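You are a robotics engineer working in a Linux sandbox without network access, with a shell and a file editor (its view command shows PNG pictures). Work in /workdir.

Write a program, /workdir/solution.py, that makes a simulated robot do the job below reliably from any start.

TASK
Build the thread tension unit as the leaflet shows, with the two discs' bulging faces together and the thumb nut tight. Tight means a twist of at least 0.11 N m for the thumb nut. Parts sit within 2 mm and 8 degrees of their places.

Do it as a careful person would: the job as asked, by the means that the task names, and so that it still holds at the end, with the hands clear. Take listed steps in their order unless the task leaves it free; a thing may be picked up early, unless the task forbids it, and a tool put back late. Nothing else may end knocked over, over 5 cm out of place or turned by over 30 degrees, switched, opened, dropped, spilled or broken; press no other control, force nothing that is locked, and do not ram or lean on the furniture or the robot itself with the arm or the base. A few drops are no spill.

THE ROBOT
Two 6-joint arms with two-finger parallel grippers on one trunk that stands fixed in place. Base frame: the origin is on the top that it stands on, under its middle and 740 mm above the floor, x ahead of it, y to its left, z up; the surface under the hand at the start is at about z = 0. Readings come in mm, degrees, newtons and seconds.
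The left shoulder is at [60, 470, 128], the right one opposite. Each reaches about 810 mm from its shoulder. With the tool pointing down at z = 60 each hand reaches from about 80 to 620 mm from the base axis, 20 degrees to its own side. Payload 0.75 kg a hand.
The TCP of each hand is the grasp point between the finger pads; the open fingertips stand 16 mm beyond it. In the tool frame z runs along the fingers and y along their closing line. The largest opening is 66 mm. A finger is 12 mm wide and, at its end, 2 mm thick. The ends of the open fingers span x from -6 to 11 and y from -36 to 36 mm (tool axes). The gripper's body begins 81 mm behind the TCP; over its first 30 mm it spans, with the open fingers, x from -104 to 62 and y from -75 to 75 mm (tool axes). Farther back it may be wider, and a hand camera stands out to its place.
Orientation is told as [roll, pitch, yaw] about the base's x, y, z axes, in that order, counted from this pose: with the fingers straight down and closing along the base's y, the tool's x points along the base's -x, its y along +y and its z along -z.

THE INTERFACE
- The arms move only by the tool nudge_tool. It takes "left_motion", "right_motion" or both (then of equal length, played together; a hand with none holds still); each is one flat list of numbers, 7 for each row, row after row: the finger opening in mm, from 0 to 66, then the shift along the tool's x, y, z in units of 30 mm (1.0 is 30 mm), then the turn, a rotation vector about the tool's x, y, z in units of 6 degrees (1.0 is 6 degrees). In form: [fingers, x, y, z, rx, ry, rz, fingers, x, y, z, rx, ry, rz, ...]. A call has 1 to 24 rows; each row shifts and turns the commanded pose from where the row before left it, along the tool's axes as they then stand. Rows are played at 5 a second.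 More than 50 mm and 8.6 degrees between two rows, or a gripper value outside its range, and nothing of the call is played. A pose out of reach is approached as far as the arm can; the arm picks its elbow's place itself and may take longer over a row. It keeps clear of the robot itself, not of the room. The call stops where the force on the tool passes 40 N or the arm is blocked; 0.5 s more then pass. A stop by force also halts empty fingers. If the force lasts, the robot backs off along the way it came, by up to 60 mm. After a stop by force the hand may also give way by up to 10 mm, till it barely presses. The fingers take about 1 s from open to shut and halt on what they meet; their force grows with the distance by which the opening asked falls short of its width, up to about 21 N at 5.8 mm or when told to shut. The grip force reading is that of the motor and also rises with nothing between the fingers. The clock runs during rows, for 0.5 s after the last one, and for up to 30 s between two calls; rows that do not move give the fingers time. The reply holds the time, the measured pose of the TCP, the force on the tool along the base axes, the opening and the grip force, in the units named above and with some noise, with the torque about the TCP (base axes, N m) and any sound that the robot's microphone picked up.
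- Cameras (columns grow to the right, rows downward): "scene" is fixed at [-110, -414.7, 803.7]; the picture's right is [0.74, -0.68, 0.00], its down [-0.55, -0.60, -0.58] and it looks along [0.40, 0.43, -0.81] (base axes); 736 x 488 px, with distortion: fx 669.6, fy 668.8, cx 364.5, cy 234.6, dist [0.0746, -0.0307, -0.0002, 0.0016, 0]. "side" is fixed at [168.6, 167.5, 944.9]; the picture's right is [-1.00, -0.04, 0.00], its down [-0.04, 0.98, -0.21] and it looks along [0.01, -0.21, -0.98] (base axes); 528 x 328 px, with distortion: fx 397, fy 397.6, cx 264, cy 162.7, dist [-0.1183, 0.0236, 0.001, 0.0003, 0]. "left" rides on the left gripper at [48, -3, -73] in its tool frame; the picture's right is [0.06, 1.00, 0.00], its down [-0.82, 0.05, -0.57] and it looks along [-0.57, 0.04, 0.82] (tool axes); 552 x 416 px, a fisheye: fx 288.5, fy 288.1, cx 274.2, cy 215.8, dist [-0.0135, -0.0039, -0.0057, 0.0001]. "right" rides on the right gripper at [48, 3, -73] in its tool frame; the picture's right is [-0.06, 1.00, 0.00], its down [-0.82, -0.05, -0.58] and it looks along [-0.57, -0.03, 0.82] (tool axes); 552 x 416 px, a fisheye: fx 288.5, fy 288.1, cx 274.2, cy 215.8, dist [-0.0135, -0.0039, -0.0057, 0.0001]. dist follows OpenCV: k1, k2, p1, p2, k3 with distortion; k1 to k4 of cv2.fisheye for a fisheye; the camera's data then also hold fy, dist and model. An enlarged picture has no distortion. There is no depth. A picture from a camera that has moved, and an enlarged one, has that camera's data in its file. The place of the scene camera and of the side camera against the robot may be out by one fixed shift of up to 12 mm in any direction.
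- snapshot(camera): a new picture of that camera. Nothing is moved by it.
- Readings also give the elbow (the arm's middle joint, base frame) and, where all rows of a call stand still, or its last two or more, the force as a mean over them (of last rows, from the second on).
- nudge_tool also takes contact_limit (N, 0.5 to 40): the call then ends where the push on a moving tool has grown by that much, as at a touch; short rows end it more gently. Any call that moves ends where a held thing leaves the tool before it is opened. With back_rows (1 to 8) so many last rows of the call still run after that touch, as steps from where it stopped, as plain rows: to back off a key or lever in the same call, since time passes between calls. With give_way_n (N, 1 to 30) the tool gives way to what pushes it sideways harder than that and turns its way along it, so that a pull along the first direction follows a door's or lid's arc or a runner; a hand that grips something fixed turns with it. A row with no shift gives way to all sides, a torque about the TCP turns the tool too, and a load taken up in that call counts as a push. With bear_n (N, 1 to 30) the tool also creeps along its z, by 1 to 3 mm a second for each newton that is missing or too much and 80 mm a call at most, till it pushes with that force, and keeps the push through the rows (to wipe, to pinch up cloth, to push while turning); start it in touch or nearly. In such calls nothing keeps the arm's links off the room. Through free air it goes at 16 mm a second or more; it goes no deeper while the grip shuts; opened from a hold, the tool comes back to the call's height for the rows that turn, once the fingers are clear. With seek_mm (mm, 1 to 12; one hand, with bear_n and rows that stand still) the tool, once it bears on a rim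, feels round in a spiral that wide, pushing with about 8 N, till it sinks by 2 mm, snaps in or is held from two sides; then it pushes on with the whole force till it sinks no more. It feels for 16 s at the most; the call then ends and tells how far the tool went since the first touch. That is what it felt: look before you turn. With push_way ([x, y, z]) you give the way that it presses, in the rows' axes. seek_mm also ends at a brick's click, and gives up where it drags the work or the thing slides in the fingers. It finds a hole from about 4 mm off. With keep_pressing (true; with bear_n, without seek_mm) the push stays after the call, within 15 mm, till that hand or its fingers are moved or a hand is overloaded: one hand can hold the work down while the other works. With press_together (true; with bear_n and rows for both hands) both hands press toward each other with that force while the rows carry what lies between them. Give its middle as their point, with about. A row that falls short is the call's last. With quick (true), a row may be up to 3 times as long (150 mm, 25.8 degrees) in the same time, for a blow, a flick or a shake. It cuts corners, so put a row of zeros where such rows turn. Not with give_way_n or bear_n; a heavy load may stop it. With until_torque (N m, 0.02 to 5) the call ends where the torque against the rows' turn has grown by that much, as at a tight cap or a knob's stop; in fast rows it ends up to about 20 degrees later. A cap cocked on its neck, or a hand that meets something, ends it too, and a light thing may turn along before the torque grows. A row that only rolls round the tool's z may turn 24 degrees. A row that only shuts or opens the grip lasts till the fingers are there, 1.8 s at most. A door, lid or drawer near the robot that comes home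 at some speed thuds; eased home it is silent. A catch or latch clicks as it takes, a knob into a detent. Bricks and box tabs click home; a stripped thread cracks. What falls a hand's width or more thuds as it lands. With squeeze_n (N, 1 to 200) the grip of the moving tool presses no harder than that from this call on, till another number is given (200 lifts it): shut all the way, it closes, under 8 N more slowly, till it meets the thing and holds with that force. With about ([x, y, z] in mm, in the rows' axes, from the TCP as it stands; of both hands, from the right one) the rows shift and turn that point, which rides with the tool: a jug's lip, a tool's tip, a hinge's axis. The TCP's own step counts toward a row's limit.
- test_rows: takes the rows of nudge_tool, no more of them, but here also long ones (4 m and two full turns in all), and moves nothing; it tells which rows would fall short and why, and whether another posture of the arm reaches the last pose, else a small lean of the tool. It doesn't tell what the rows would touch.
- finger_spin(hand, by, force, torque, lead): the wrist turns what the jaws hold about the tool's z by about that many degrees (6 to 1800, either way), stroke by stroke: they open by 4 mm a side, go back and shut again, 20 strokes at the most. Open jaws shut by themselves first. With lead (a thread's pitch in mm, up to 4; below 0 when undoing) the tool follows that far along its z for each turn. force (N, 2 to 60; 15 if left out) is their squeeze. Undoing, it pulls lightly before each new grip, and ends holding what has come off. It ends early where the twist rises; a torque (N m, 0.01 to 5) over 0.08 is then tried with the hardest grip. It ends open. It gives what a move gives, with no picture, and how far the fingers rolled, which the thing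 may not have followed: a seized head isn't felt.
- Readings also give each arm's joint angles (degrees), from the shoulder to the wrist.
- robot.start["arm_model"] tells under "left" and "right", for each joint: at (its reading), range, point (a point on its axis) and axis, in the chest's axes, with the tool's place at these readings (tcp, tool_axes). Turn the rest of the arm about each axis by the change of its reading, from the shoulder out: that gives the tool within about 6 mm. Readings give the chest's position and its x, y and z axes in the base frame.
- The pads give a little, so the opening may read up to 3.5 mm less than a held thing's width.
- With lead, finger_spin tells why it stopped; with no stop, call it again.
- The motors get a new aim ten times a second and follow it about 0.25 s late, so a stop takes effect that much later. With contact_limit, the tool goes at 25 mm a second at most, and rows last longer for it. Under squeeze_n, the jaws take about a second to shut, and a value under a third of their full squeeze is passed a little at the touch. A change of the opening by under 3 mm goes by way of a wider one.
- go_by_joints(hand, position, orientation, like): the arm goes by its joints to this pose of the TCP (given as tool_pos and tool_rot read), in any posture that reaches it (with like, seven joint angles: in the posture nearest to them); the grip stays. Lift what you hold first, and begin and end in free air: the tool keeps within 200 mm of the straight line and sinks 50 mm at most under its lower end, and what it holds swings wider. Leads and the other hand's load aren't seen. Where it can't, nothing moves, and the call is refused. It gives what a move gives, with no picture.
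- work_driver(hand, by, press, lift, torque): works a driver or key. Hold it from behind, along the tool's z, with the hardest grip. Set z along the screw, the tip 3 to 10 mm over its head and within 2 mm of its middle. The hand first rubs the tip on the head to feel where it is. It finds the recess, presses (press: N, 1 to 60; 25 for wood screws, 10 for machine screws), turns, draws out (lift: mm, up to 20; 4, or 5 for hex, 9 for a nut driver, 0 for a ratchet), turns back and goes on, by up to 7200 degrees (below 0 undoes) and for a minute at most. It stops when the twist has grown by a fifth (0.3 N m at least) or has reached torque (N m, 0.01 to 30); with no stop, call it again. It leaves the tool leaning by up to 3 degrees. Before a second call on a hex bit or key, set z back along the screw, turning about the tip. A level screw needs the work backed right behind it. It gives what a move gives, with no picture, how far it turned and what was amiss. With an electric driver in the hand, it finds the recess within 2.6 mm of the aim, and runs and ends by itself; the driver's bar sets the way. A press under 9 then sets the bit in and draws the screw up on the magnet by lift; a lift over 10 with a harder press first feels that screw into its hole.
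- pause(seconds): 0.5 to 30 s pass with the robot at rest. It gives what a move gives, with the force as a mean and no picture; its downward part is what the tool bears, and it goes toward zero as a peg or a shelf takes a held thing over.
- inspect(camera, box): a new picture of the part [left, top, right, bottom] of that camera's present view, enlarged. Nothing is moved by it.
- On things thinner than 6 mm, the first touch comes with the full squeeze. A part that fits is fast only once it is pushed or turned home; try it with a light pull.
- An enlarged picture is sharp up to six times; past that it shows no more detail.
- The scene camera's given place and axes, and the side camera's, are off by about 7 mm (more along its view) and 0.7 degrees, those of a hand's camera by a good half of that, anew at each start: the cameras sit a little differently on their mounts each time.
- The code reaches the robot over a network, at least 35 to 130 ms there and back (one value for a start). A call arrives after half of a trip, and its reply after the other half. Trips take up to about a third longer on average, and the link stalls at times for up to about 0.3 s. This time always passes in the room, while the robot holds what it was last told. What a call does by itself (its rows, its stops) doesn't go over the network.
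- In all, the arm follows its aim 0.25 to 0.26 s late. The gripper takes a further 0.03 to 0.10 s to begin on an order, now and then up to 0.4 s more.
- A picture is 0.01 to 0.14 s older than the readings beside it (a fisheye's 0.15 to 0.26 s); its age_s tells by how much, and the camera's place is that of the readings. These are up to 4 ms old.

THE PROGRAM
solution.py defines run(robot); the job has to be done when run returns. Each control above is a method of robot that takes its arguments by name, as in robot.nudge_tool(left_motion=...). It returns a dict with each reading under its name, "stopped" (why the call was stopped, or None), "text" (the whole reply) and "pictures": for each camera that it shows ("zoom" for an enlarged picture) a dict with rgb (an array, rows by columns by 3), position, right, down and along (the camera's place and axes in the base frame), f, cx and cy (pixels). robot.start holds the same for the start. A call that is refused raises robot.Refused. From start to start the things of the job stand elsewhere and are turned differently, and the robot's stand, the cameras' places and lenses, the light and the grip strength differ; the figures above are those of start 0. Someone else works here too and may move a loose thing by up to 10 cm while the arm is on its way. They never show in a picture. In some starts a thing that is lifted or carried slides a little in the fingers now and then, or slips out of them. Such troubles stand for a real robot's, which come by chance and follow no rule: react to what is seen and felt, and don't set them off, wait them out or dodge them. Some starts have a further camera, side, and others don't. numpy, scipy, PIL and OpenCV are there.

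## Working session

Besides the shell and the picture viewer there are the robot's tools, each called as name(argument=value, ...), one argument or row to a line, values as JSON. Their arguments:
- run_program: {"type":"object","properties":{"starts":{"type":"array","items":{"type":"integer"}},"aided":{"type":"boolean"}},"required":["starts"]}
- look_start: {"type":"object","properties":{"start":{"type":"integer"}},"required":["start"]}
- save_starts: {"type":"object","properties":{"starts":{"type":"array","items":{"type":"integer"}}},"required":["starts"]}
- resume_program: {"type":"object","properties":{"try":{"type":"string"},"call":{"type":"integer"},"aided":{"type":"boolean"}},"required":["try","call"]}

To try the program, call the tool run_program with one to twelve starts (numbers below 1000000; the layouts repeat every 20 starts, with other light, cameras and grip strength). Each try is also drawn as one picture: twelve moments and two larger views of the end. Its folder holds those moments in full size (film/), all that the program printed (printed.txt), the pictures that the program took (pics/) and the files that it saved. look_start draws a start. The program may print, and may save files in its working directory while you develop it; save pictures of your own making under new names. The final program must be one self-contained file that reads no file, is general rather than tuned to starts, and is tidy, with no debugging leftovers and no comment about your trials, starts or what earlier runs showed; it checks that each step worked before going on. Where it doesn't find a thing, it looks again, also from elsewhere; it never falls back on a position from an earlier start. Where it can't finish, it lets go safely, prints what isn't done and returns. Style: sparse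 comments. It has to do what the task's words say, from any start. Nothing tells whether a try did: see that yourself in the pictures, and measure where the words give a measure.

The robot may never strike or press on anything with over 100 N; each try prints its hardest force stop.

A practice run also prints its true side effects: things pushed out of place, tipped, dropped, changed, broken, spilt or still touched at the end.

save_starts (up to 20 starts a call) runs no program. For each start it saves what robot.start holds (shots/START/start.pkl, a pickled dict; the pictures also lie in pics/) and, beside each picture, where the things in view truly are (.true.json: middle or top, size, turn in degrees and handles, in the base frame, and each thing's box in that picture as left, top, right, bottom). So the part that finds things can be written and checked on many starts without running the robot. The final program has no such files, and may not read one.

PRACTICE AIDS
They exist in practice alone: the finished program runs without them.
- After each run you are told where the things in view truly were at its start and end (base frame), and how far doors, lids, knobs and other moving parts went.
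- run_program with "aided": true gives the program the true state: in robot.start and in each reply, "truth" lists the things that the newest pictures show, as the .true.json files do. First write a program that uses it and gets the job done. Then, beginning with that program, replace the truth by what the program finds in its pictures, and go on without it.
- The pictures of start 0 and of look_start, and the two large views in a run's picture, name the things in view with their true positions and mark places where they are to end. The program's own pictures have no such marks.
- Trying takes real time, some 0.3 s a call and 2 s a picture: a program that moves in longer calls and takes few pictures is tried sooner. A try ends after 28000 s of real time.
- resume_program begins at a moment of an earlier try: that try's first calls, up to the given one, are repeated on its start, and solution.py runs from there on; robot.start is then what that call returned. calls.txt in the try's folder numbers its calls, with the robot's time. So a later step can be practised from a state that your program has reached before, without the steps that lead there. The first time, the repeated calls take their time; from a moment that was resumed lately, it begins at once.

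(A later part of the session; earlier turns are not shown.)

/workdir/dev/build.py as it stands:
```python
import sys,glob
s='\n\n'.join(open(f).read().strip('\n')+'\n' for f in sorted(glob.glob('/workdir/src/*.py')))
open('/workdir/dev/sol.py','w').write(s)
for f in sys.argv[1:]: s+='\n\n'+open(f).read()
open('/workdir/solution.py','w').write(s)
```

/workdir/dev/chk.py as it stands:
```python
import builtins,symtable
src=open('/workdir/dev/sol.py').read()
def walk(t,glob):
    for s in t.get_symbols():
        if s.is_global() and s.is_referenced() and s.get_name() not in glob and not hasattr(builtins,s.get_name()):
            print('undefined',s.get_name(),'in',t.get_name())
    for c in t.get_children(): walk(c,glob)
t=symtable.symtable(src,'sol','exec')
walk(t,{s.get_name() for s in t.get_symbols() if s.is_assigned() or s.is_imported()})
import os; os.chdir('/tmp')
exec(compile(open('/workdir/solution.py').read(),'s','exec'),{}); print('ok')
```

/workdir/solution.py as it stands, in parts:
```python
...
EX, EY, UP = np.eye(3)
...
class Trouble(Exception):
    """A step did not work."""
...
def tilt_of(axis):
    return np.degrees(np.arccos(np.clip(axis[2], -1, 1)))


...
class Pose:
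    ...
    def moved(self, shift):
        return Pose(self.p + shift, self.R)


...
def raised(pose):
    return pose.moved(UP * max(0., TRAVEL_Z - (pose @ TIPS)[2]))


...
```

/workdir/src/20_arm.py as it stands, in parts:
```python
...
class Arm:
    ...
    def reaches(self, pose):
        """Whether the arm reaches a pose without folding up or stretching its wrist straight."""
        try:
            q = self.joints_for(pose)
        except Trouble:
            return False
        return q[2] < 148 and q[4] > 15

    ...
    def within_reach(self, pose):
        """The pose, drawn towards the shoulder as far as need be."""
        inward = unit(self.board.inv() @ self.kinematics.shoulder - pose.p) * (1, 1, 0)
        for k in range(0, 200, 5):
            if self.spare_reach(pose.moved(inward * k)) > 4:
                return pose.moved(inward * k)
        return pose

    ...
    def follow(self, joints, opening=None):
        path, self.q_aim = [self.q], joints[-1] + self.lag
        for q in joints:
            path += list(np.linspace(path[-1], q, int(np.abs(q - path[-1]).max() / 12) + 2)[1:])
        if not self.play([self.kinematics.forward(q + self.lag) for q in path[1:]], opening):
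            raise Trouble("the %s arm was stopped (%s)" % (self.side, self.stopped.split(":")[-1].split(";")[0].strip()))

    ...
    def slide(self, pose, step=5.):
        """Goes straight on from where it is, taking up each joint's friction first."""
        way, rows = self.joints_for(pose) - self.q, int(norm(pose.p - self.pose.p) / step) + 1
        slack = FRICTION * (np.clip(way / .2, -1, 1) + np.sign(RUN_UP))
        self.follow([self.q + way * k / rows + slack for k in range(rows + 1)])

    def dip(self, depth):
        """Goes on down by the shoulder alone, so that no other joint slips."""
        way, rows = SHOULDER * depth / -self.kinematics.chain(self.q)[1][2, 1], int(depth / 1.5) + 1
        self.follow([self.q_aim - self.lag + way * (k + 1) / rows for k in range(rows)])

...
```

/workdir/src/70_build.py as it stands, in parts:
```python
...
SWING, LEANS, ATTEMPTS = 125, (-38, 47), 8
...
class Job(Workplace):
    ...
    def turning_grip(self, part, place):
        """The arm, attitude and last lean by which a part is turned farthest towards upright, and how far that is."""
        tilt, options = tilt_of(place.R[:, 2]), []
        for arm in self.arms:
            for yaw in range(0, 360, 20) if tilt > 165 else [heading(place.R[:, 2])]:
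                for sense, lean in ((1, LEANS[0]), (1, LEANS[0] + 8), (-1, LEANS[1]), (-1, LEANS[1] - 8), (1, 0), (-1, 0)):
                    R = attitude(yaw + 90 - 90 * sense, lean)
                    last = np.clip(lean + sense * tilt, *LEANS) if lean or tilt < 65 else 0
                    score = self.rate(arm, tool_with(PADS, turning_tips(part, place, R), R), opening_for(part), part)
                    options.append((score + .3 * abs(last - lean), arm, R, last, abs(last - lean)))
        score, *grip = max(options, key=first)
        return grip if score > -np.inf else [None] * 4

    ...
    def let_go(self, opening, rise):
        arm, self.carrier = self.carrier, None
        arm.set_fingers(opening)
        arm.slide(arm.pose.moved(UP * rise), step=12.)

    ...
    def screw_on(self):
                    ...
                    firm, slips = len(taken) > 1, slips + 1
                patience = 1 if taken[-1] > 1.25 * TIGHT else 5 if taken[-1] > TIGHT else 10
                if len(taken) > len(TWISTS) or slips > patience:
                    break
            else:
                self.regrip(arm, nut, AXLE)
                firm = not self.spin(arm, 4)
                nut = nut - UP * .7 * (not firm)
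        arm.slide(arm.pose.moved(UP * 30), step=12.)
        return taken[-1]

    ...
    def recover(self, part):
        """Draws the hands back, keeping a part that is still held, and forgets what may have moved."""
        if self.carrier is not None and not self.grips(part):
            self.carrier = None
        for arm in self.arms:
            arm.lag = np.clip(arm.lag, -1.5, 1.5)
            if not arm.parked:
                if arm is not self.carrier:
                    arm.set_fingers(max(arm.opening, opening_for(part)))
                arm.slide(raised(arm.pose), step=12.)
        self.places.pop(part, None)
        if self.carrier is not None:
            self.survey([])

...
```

```bash
cd /workdir && cat src/40_room.py src/50_search.py; cat dev/xj.py
```

```text
# ---------------------------------------------------------------- keeping clear

TRAVEL_Z, PEG_TOP = 132., 30.
BODY_POINTS, BEST_RATE = 162, 61.
PEGS = np.array([(-50, -195), (-60, 125), (5, -120), (50, -205), (-77, -117), (0, 197)], float)
# Uprights of the robot itself, in the base frame: x, y, radius, height.
UPRIGHTS = ((0, 0, 58, 60), (0, 0, 48, 130), (0, 0, 27, 2000), (60, 470, 105, 190), (60, -470, 105, 190))


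def hand_points(opening):
    """Points on the outside of the fingers, the camera and the gripper's body, in the tool frame."""
    points = []
    for h in (0, 7, 14, 25, 40, 55, 75):
        y = min(opening / 2 + 2 + .55 * h, 75)
        points.append(TIPS + grid(np.linspace(-5 - .4 * h, 5 + .25 * h, 3), [-y, -opening / 2, opening / 2, y], [-h]))
    points.append(grid([30., 50., 70.], [-25., 0., 25.], [-58., -90.]))
    points.append(grid(np.linspace(-104, 62, 9), np.linspace(-75, 75, 8), [-81., -111.]))
    return np.vstack(points)


def gap_to_upright(X, x, y, radius, height):
    return np.maximum(norm(X[..., :2] - (x, y)) - radius, X[..., 2] - height)


def gap_to_leaflet(X):
    front = MAT_CENTRE[0] + BOARD_HALF[0] + 15 + .5 * X[..., 2]
    return np.maximum(np.maximum(.9 * (front - X[..., 0]), np.abs(X[..., 1]) - 290), X[..., 2] - 275)


def gap_to_holder(X, holder):
    X = holder.inv() @ X
    block = np.maximum((np.abs(X[..., :2]) - BLOCK_HALF).max(-1), X[..., 2] - FLANGE_Z)
    return np.minimum(block, gap_to_upright(X, 0, 0, 16, STUD_TOP + 3))


def gap_to_board(X):
    return np.maximum((np.abs(X[..., :2] - MAT_CENTRE) - BOARD_HALF).max(-1), X[..., 2] - MAT_Z)


def support_at(xy):
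    return MAT_Z * np.all(np.abs(xy[..., :2] - MAT_CENTRE) < BOARD_HALF, -1)


def rests_for(view, part, place):
    """The places along the line of sight at which a part would have something under it, the likeliest first."""
    on_peg, on_mat, on_table = (along_sight(view, part, place, z) for z in (MAT_Z + part.peg, MAT_Z, 0.))
    rests = [on_peg] * bool(part.peg and min(norm(on_peg[:2] - PEGS)) < 10)
    rests += [on_mat] * bool(np.all(np.abs(on_mat[:2] - MAT_CENTRE) < np.add(BOARD_HALF, 4)))
    return rests + [on_table] * bool(not rests or support_at(on_table) == 0)


def at_rest(view, part, fit):
    """A part's place, and how far that seems to lie above its support."""
    lift = -UP * underside(part, Pose(R=fit.pose.R)) * lies(fit.pose)
    rest = min(rests_for(view, part, fit.pose.p - lift), key=lambda p: abs(p[2] + lift[2] - fit.pose.p[2])) + lift
    place = weighed(view, part, fit, rest[2], 2.).p
    return Pose(place, fit.pose.R if lies(fit.pose) else np.eye(3)), place[2] - rest[2]


def tool_with(point, at, R):
    """The pose of the tool that puts one of its points at a place."""
    return Pose(at - R @ point, R)


def raised(pose):
    return pose.moved(UP * max(0., TRAVEL_Z - (pose @ TIPS)[2]))


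def route(arm, start, end):
    """Up, across and to above the end; the wrist turns by way of its middle, not past its stops."""
    a, b = raised(start), raised(end)
    rolls = [wrapped(heading(-pose.R[:, 0]) - arm.bearing(pose.p)) for pose in (a, b)]
    middle = (a.p + b.p) / 2
    middle = Pose(middle, attitude(arm.bearing(middle) + np.mean(rolls), (lean_of(a) + lean_of(b)) / 2))
    a, middle, b = (arm.within_reach(pose) for pose in (a, middle, b))
    return [pose for pose in [a, *between(a, middle), *between(middle, b)][:-1] if arm.reaches(pose)] + [b]


def lean_of(pose):
    return np.degrees(np.arcsin(-pose.R[2, 0]))
# ---------------------------------------------------------------- searching

Sighting = namedtuple("Sighting", "score part place view bulge", defaults=(0.,))
LOOKOUTS = [np.array([x, y, 150.]) for x, y in ((-30, 110), (-30, 280), (-150, 240), (90, 200), (-130, 80),
                                                (-30, -110), (-30, -280), (-150, -240), (90, -200), (-130, -80))]


def level(pose):
    return Pose([*pose.p[:2], 0.], turn(UP * heading(pose.R[:, 0])))


def top_view(view, xs, ys, z, frame=Pose()):
    """The picture laid on a level plane, and which of its cells are in view."""
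    uv = view.project(frame @ grid(xs, ys, [z])).reshape(len(xs), len(ys), 2)
    return sample(view.image, uv), view.shows(uv)


def find_board(view):
    """The board's pose in the frame of a view that shows most of it."""
    step, best = 4., (-np.inf, None)
    xs, ys = np.arange(-100., 700, step), np.arange(-640., 640, step)
    for yaw in np.arange(-40., 41, 2):
        frame = Pose(R=turn(UP * yaw))
        colour, seen = top_view(view, xs, ys, MAT_Z, frame)
        light = view.brightness(colour)
        vote = seen * np.where(view.off_mat(colour) < .07, light > -.5, -.5 * (light > .2))
        score = cv2.boxFilter(vote, -1, (int(2 * MAT_HALF[1] / step), int(2 * MAT_HALF[0] / step)), borderType=0)
        i, j = np.unravel_index(score.argmax(), score.shape)
        if score[i, j] > best[0]:
            best = score[i, j], frame @ Pose([xs[i] - MAT_CENTRE[0], ys[j] - MAT_CENTRE[1], 0])
    return fit_pose([view], mat_outline, best[1], [30, 30, 30, 2, 2, 3], (24, 20, 14, 10, 6, 4, 2))


def search_area():
    """The places on the table and the board where a part may lie."""
    X = grid(np.arange(-270., 271, 15), np.arange(-420., 421, 15), [0.])
    X[:, 2] = support_at(X)
    return X[gap_to_leaflet(X) > 0]


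def tiles(view, places):
    """Overlapping boxes of a view that together show those of the places that it sees well."""
    ray = places - view.pose.p
    uv = view.project(places)
    good = view.shows(uv, 2) & (-ray[:, 2] > .5 * norm(ray))
    if not good.any():
        return []
    side = min(view.f[0] * 260 / np.median(norm(ray[good])), view.size.min() - 1)
    uv, boxes, inner = uv[good], [], .4 * side
    corners = grid(*(np.linspace(0, n - 1 - side, 24) for n in view.size))
    at_border = np.c_[corners < 1, corners > view.size - 2 - side]
    low = corners + side / 2 - inner - side * at_border[:, :2]
    high = corners + side / 2 + inner + side * at_border[:, 2:]
    covers = np.all((uv >= low[:, None]) & (uv <= high[:, None]), -1)
    while covers.any():
        # The hardest place to cover goes first, which keeps the boxes few.
        options = covers.sum(0)
        able = covers[:, np.where(options > 0, options, np.inf).argmin()]
        k = (covers.sum(1) * able).argmax()
        if covers[k].sum() > 3:
            boxes.append((covers[k].sum(), [int(x) for x in (*corners[k], *(corners[k] + side))]))
        covers = covers & ~covers[k]
    return [box for _, box in sorted(boxes, reverse=True)]


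def around(image, r, n=12):
    """The image shifted n ways, so that each cell gets the values on a circle round it."""
    a = np.arange(n) * 2 * np.pi / n
    return np.stack([np.roll(image, (-round(r * np.cos(t)), -round(r * np.sin(t))), (0, 1)) for t in a])


def ring_mean(image, inner, outer):
    r = norm(grid(*2 * [np.arange(-int(outer), int(outer) + 1)])).reshape(2 * int(outer) + 1, -1)
    kernel = ((r >= inner) & (r <= outer)).astype(np.float32)
    return cv2.filter2D(image.astype(np.float32), -1, kernel / kernel.sum())


def likeness(view, colour):
    """For a top view with a cell to the mm: how much each cell looks like the middle of a part's top."""
    tint, light = chroma(colour) - view.mat, view.brightness(colour)
    red, blue = tint[..., 0], tint[..., 1]
    lit = ramp(light, -1.7, -1.3)
    steel = lit * ramp(red, .04, .08) * ramp(red, .3, .22) * ramp(np.abs(blue - .02), .2, .13)

    def spot(image, inner, outer, clear):
        return ring_mean(image, inner, outer) * (1 - ramp(ring_mean(image, clear, clear + 6), .15, .6))

    rim = norm(around(np.dstack([4 * tint, light]), 11.5, 16) - around(np.dstack([4 * tint, light]), 16.5, 16))
    black = ring_mean(light, 4, 7)
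    digits = around(light, 11.5, 30) - black
    dial = (ring_mean(ramp(light, .05, -.25) * ramp(red, .03, .07) * ramp(blue, -.1, -.03), 4, 7)
            * ramp(digits.reshape(6, 5, *light.shape).max(1), .2, .6).prod(0) * ramp(np.sort(digits, 0)[7], .7, .4)
            * ramp(np.abs(around(light, 6) - black).mean(0), .3, .15))
    face = around(light, 6)
    nut = (ring_mean(steel, 4.5, 7) * ramp(face.min(0) - ring_mean(light, 0, 1.5), .1, .7) * ramp(face.std(0), .3, .12)
           * ramp(face.mean(0), -.9, -.55) * ramp(cv2.dilate(dial, np.ones((9, 9))), .6, .2))
    disc = (ring_mean(steel, 6, 12) * np.mean(ramp(rim, .15, .45), 0) ** 2 * ramp(ring_mean(light, 6, 12), -.5, -.2)
            * ramp(cv2.dilate(dial, np.ones((15, 15))), .6, .2))
    return {LOWER_DISC: disc * (1 - ramp(ring_mean(steel, 17, 21), .5, 1.5)), DIAL: dial, NUT: nut,
            CUP: spot(lit * ramp(blue, -.45, -.65) * ramp(red, .85, .7), 4, 11, 18),
            WASHER: spot(lit * ramp(red, .45, .65) * ramp(blue, -.45, -.3), 4, 8.5, 13),
            SPRING: spot(blueness(view, colour), 0, 8, 17)}


def find_parts(view, area, holder):
    """What a view shows of the parts within an area (low and high corner)."""
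    xs, ys = (np.arange(low - 25, high + 25, .5) for low, high in zip(*area))
    colour, seen = top_view(view, xs[:len(xs) // 2 * 2], ys[:len(ys) // 2 * 2], 20.)
    colour = cv2.resize(colour, None, fx=.5, fy=.5, interpolation=cv2.INTER_AREA)
    seen = cv2.erode(seen[::2, ::2].astype(np.uint8), np.ones((33, 33)), borderValue=0)
    stud = view.on_plane(view.project(holder @ grid([0.], [0.], np.arange(FLANGE_Z, STUD_TOP + 12, 4))), 20.)
    found = []
    for part, score in likeness(view, colour).items():
        score = cv2.GaussianBlur(score.astype(np.float32), (0, 0), .7) * seen
        for i, j in np.argwhere((score > .25) & (score == cv2.dilate(score, np.ones((21, 21))))):
            X = np.array([xs[2 * i] + .25, ys[2 * j] + .25, 20.])
            place = rests_for(view, part, X - UP * height_of(part) * (1 if part in (DIAL, NUT) else .5))[0]
            if norm(stud - X).min() > 17 and gap_to_leaflet(place) > 0:
                outline = 1. if part is SPRING else ramp(fit_part(view, part, Pose(place), 3, 1.).share, .25, .6)
                found.append(Sighting(score[i, j] * outline, part, place, view))
    return [s._replace(bulge=bulge_of(view, Pose(s.place))) if s.part in BULGE else s for s in found if s.score > .4]


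def allot(parts, sightings, refuted):
    """Gives each part its best sighting, the surest first."""
    options, chosen = [], {}
    for part in parts:
        for s in sightings:
            if s.part is kind_of(part) and not any(p is part and norm(place - s.place) < 10 for p, place in refuted):
                bulge = max((o.bulge for o in sightings if norm((o.place - s.place)[:2]) < 14), key=abs)
                options.append((s.score + .3 * bulge * BULGE.get(part, 0), part, s))
    for _, part, s in sorted(options, key=first, reverse=True):
        if part not in chosen and all(norm((s.place - o.place)[:2]) > 14 for o in chosen.values()):
            chosen[part] = s
    return chosen


def area_of(view, places):
    X = places[view.shows(view.project(places), 0)]
    return X.min(0)[:2] - 10, X.max(0)[:2] + 10


def find_holder(view):
    """The holder's pose, from the top of its block, in a view of the whole board."""
    step, best = 2., (-np.inf, None)
    span = np.arange(-200., 200, step)
    for yaw in np.arange(-90., 90, 6):
        frame = Pose(R=turn(UP * yaw))
        colour, seen = top_view(view, span, span, BLOCK_Z[1] - 6, frame)
        tint = chroma(colour) - view.mat
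        block = seen * ramp(tint[..., 1] - tint[..., 0], .03, .1) * ramp(tint[..., 1], .08, .13)
        inner, outer = (cv2.boxFilter(block, -1, (int(BLOCK_HALF[1] + k), int(BLOCK_HALF[0] + k)), normalize=False,
                                      borderType=0) for k in (2, 22))
        score = 2 * inner - outer
        i, j = np.unravel_index(score.argmax(), score.shape)
        if score[i, j] > best[0]:
            best = score[i, j], frame @ Pose([span[i], span[j], 0])
    return best[1] if best[0] > .3 * np.prod(BLOCK_HALF) else None
import pickle, time, builtins, traceback
np.set_printoptions(precision=2, suppress=True, linewidth=200)
LOG=[]; CTX={'part':'','step':''}
TRACE=open('trace.txt','w')
def say(*a): builtins.print(*a,file=TRACE); TRACE.flush()
def print(*a): builtins.print(*a); say('PRINT',*a)
NAMES={LOWER_DISC:'tension disc',UPPER_DISC:'tension disc',CUP:'spring cup',SPRING:'beehive spring',WASHER:'stop washer',DIAL:'numbered dial',NUT:'thumb nut'}
def pk(P): return (P.p.copy(),P.R.copy())
def keep(v,**kw):
    w=copy.copy(v); w.image=cv2.imencode('.png',v.image.astype(np.uint8))[1]; w.pose=pk(v.pose); v.index=len(LOG)
    LOG.append(dict(view=w.__dict__,call=JOB.robot.n,**CTX,**kw)); return v
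class Spy:
    def __init__(s,robot): s.robot=robot; s.start=robot.start; s.Refused=robot.Refused; s.t=0; s.truth=robot.start.get('truth'); s.n=0
    def __getattr__(s,name):
        def call(**kw):
            r=getattr(s.robot,name)(**kw); s.n+=1; s.t=r.get('t',s.t); s.last=r
            if r.get('truth'): s.truth=r['truth']
            if r.get('stopped'): say('    STOP',name,r['stopped'][:110])
            for l in r.get('text','').split('\n'):
                if name=='nudge_tool' and l.strip() and not l.startswith(('t:','left','right','chest','truth','stopped')) and not r.get('stopped'): say('    TEXT',l[:200])
            for k in r:
                if 'sound' in k and r[k]: say('    SOUND',r[k])
            return r
        return call
def wrap(cls,name,after=None,step=False):
    f=getattr(cls,name)
    def g(*a,**k):
        old=CTX['step']
        if step: CTX['step']=name; say('  >',name,'call',JOB.robot.n,'t %.0f'%JOB.robot.t)
        try: r=f(*a,**k)
        finally: CTX['step']=old
        if after: after(r,*a,**k)
        return r
    setattr(cls,name,g)
def true_of(name):
    T=JOB.robot.truth or []
    if isinstance(T,dict): T=T.get('things',[])
    return [(t.get('centre'),t.get('yaw'),t.get('tilt')) for t in T if name in t['name']]
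def armpic(kind): return lambda v,A: keep(v,kind=kind,side=A.side,pose=pk(A.pose),read=pk(A.read),camera=pk(A.camera),op=A.opening,truth=A.robot.truth,holder=pk(JOB.holder),board=pk(A.board),t=A.robot.t)
wrap(Arm,'picture',armpic('wide')); wrap(Arm,'close_up',armpic('near'))
wrap(Workplace,'enlarged',lambda v,J,cam,*a: keep(v,kind='tile',side=cam,truth=J.robot.truth,holder=pk(J.holder),board=pk(J.board)))
wrap(Arm,'land',lambda r,A,*a,**k: say('    land',r))
wrap(Arm,'dip',lambda r,A,d: say('    dip %.1f tips'%d,A.pose@TIPS-JOB.holder.p))
wrap(Arm,'slide',lambda r,A,p,**k: say('    slide miss',A.pose.p-p.p,'op',A.opening))
wrap(Workplace,'sight',lambda f,J,A,*a: say('    sight %.2f n%d'%(f.share,f.count),'shift',A.shift,turn_of(A.twist),'sd',f.sd))
wrap(Workplace,'sight_holder',lambda ok,J,A,*a: say('    holder',ok,J.holder.p[:2],'%.1f'%heading(J.holder.R[:,0]),'z %.2f'%A.shift[2],turn_of(A.twist)))
wrap(Workplace,'plan',lambda r,J,part,tips: CTX['step']!='set_down' and say('   plan',r[0].side,'roll %.0f lean %.0f'%(wrapped(heading(-r[1][:,0])-r[0].bearing(tips)),lean_of(Pose(R=r[1]))),r[2],'room %.0f'%J.clearance(tool_with(TIPS,tips,r[1]),opening_for(part),part)))
wrap(Workplace,'survey',lambda r,J,*a: say('   found',J.holder.p[:2],{p.name:(np.round(s.place).tolist(),round(float(s.score),2)) for p,s in J.sightings.items()}),step=True)
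wrap(Workplace,'calibrate',step=True)
for n in ('hover','recognise','grasp','stand_up','align','thread','look_again','set_down','screw_on','recover','leave'): wrap(Job,n,step=True)
wrap(Job,'is_seated',lambda r,*a: say('   seated',r),step=True)
wrap(Job,'spin',lambda r,J,A,w: say('   spin free',r,'wrist %.0f'%A.wrist))
wrap(Job,'wrench',lambda r,J,A,t: say('   wrench',t,r))
def held_truth(r,J,v,part,s):
    P=J.carrier.pose@J.held; c=J.board@middle_of(part,P); T=true_of(NAMES[part]); T=min(T,key=lambda t:norm(np.array(t[0])-c)) if T else None
    say('    held',J.held.p-TIPS,'axis',J.held.R[:2,2],'true',T,'holder',true_of('holder'),'off',J.off_stud())
wrap(Job,'see_held',held_truth)
wrap(Job,'see_nut',lambda r,J,A,n: say('   nut',r,'true',true_of('thumb nut'),'holder',true_of('holder')))
_fp=fit_part
def fit_part(view,part,guess,search,*a,**k):
    f=_fp(view,part,guess,search,*a,**k)
    if sys._getframe(1).f_code.co_name in ('find_parts','hole_share') or (sys._getframe(1).f_code.co_name=='fit_tilted' and search>1): return f
    say('    fit#%d %s %.2f'%(view.index,CTX['step'],f.share),'at',f.pose.p-JOB.holder.p,'d',f.pose.p-guess.p,'tilt %.1f'%tilt_of(f.pose.R[:,2]))
    if hasattr(view,'index'): LOG[view.index].setdefault('fits',[]).append(dict(name=part.name,guess=pk(guess),search=search,pose=pk(f.pose),share=f.share,cam=pk(view.pose))); return f
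import sys
_ff=find_fingertips
def find_fingertips(v,op):
    f=_ff(v,op); say('    tips',f.pose.p,'%.2f'%f.share); return f
_m=Job.mount
def mount(J,part):
    CTX['part']=part.name; say('==',part.name,'t',J.robot.t,'call',J.robot.n,'at',J.places.get(part,Pose()).p); return _m(J,part)
Job.mount=mount
_init=Job.__init__
def init(J,robot):
    global JOB
    JOB=J; _init(J,robot)
Job.__init__=init
_run=run
def run(robot):
    t0=time.time()
    try: _run(Spy(robot))
    except Exception: say(traceback.format_exc()); builtins.print(traceback.format_exc()[-400:])
    finally:
        pickle.dump(LOG,open('log.pkl','wb')); print('left',len(JOB.loose),'pics',len(LOG),'t %.0f'%JOB.robot.t,'real %.0f'%(time.time()-t0))
```

```bash
cd /workdir && python3 - <<'E'
import re
def sub(f,a,b):
    s=open(f).read(); assert s.count(a)==1,(f,a,s.count(a)); open(f,'w').write(s.replace(a,b))
sub('src/20_arm.py','''    def dip(self, depth):''','''    def rise(self, height):
        """Goes up by as much of the height as is in reach."""
        for share in (1, .75, .5, .25):
            pose = self.within_reach(self.pose.moved(UP * height * share))
            if self.reaches(pose):
                return self.slide(pose, step=12.)

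    def dip(self, depth):''')
sub('src/20_arm.py','''            raise Trouble("the %s arm was stopped (%s)" % (self.side, self.stopped.split(":")[-1].split(";")[0].strip()))''',
'''            reason = self.stopped.split(":")[-1].split(";")[0].strip()
            raise Trouble("the %s arm was stopped (%s)" % (self.side, reason))''')
sub('src/70_build.py','''        arm.slide(arm.pose.moved(UP * rise), step=12.)''','''        arm.rise(rise)''')
sub('src/70_build.py','''        arm.slide(arm.pose.moved(UP * 30), step=12.)''','''        arm.rise(30)''')
sub('src/70_build.py','''                arm.slide(raised(arm.pose), step=12.)''','''                arm.rise(raised(arm.pose).p[2] - arm.pose.p[2])''')
sub('src/70_build.py','''        tilt, options = tilt_of(place.R[:, 2]), []
''','''        tilt, options = tilt_of(place.R[:, 2]), []
        ways = ((1, LEANS[0]), (1, LEANS[0] + 8), (-1, LEANS[1]), (-1, LEANS[1] - 8), (1, 0), (-1, 0))
''')
sub('src/70_build.py','''                for sense, lean in ((1, LEANS[0]), (1, LEANS[0] + 8), (-1, LEANS[1]), (-1, LEANS[1] - 8), (1, 0), (-1, 0)):''','''                for sense, lean in ways:''')
E
python3 dev/build.py && python3 dev/chk.py; awk 'length>120{print FILENAME": "FNR}' solution.py; python3 dev/build.py dev/xj.py
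```

```text
ok
```

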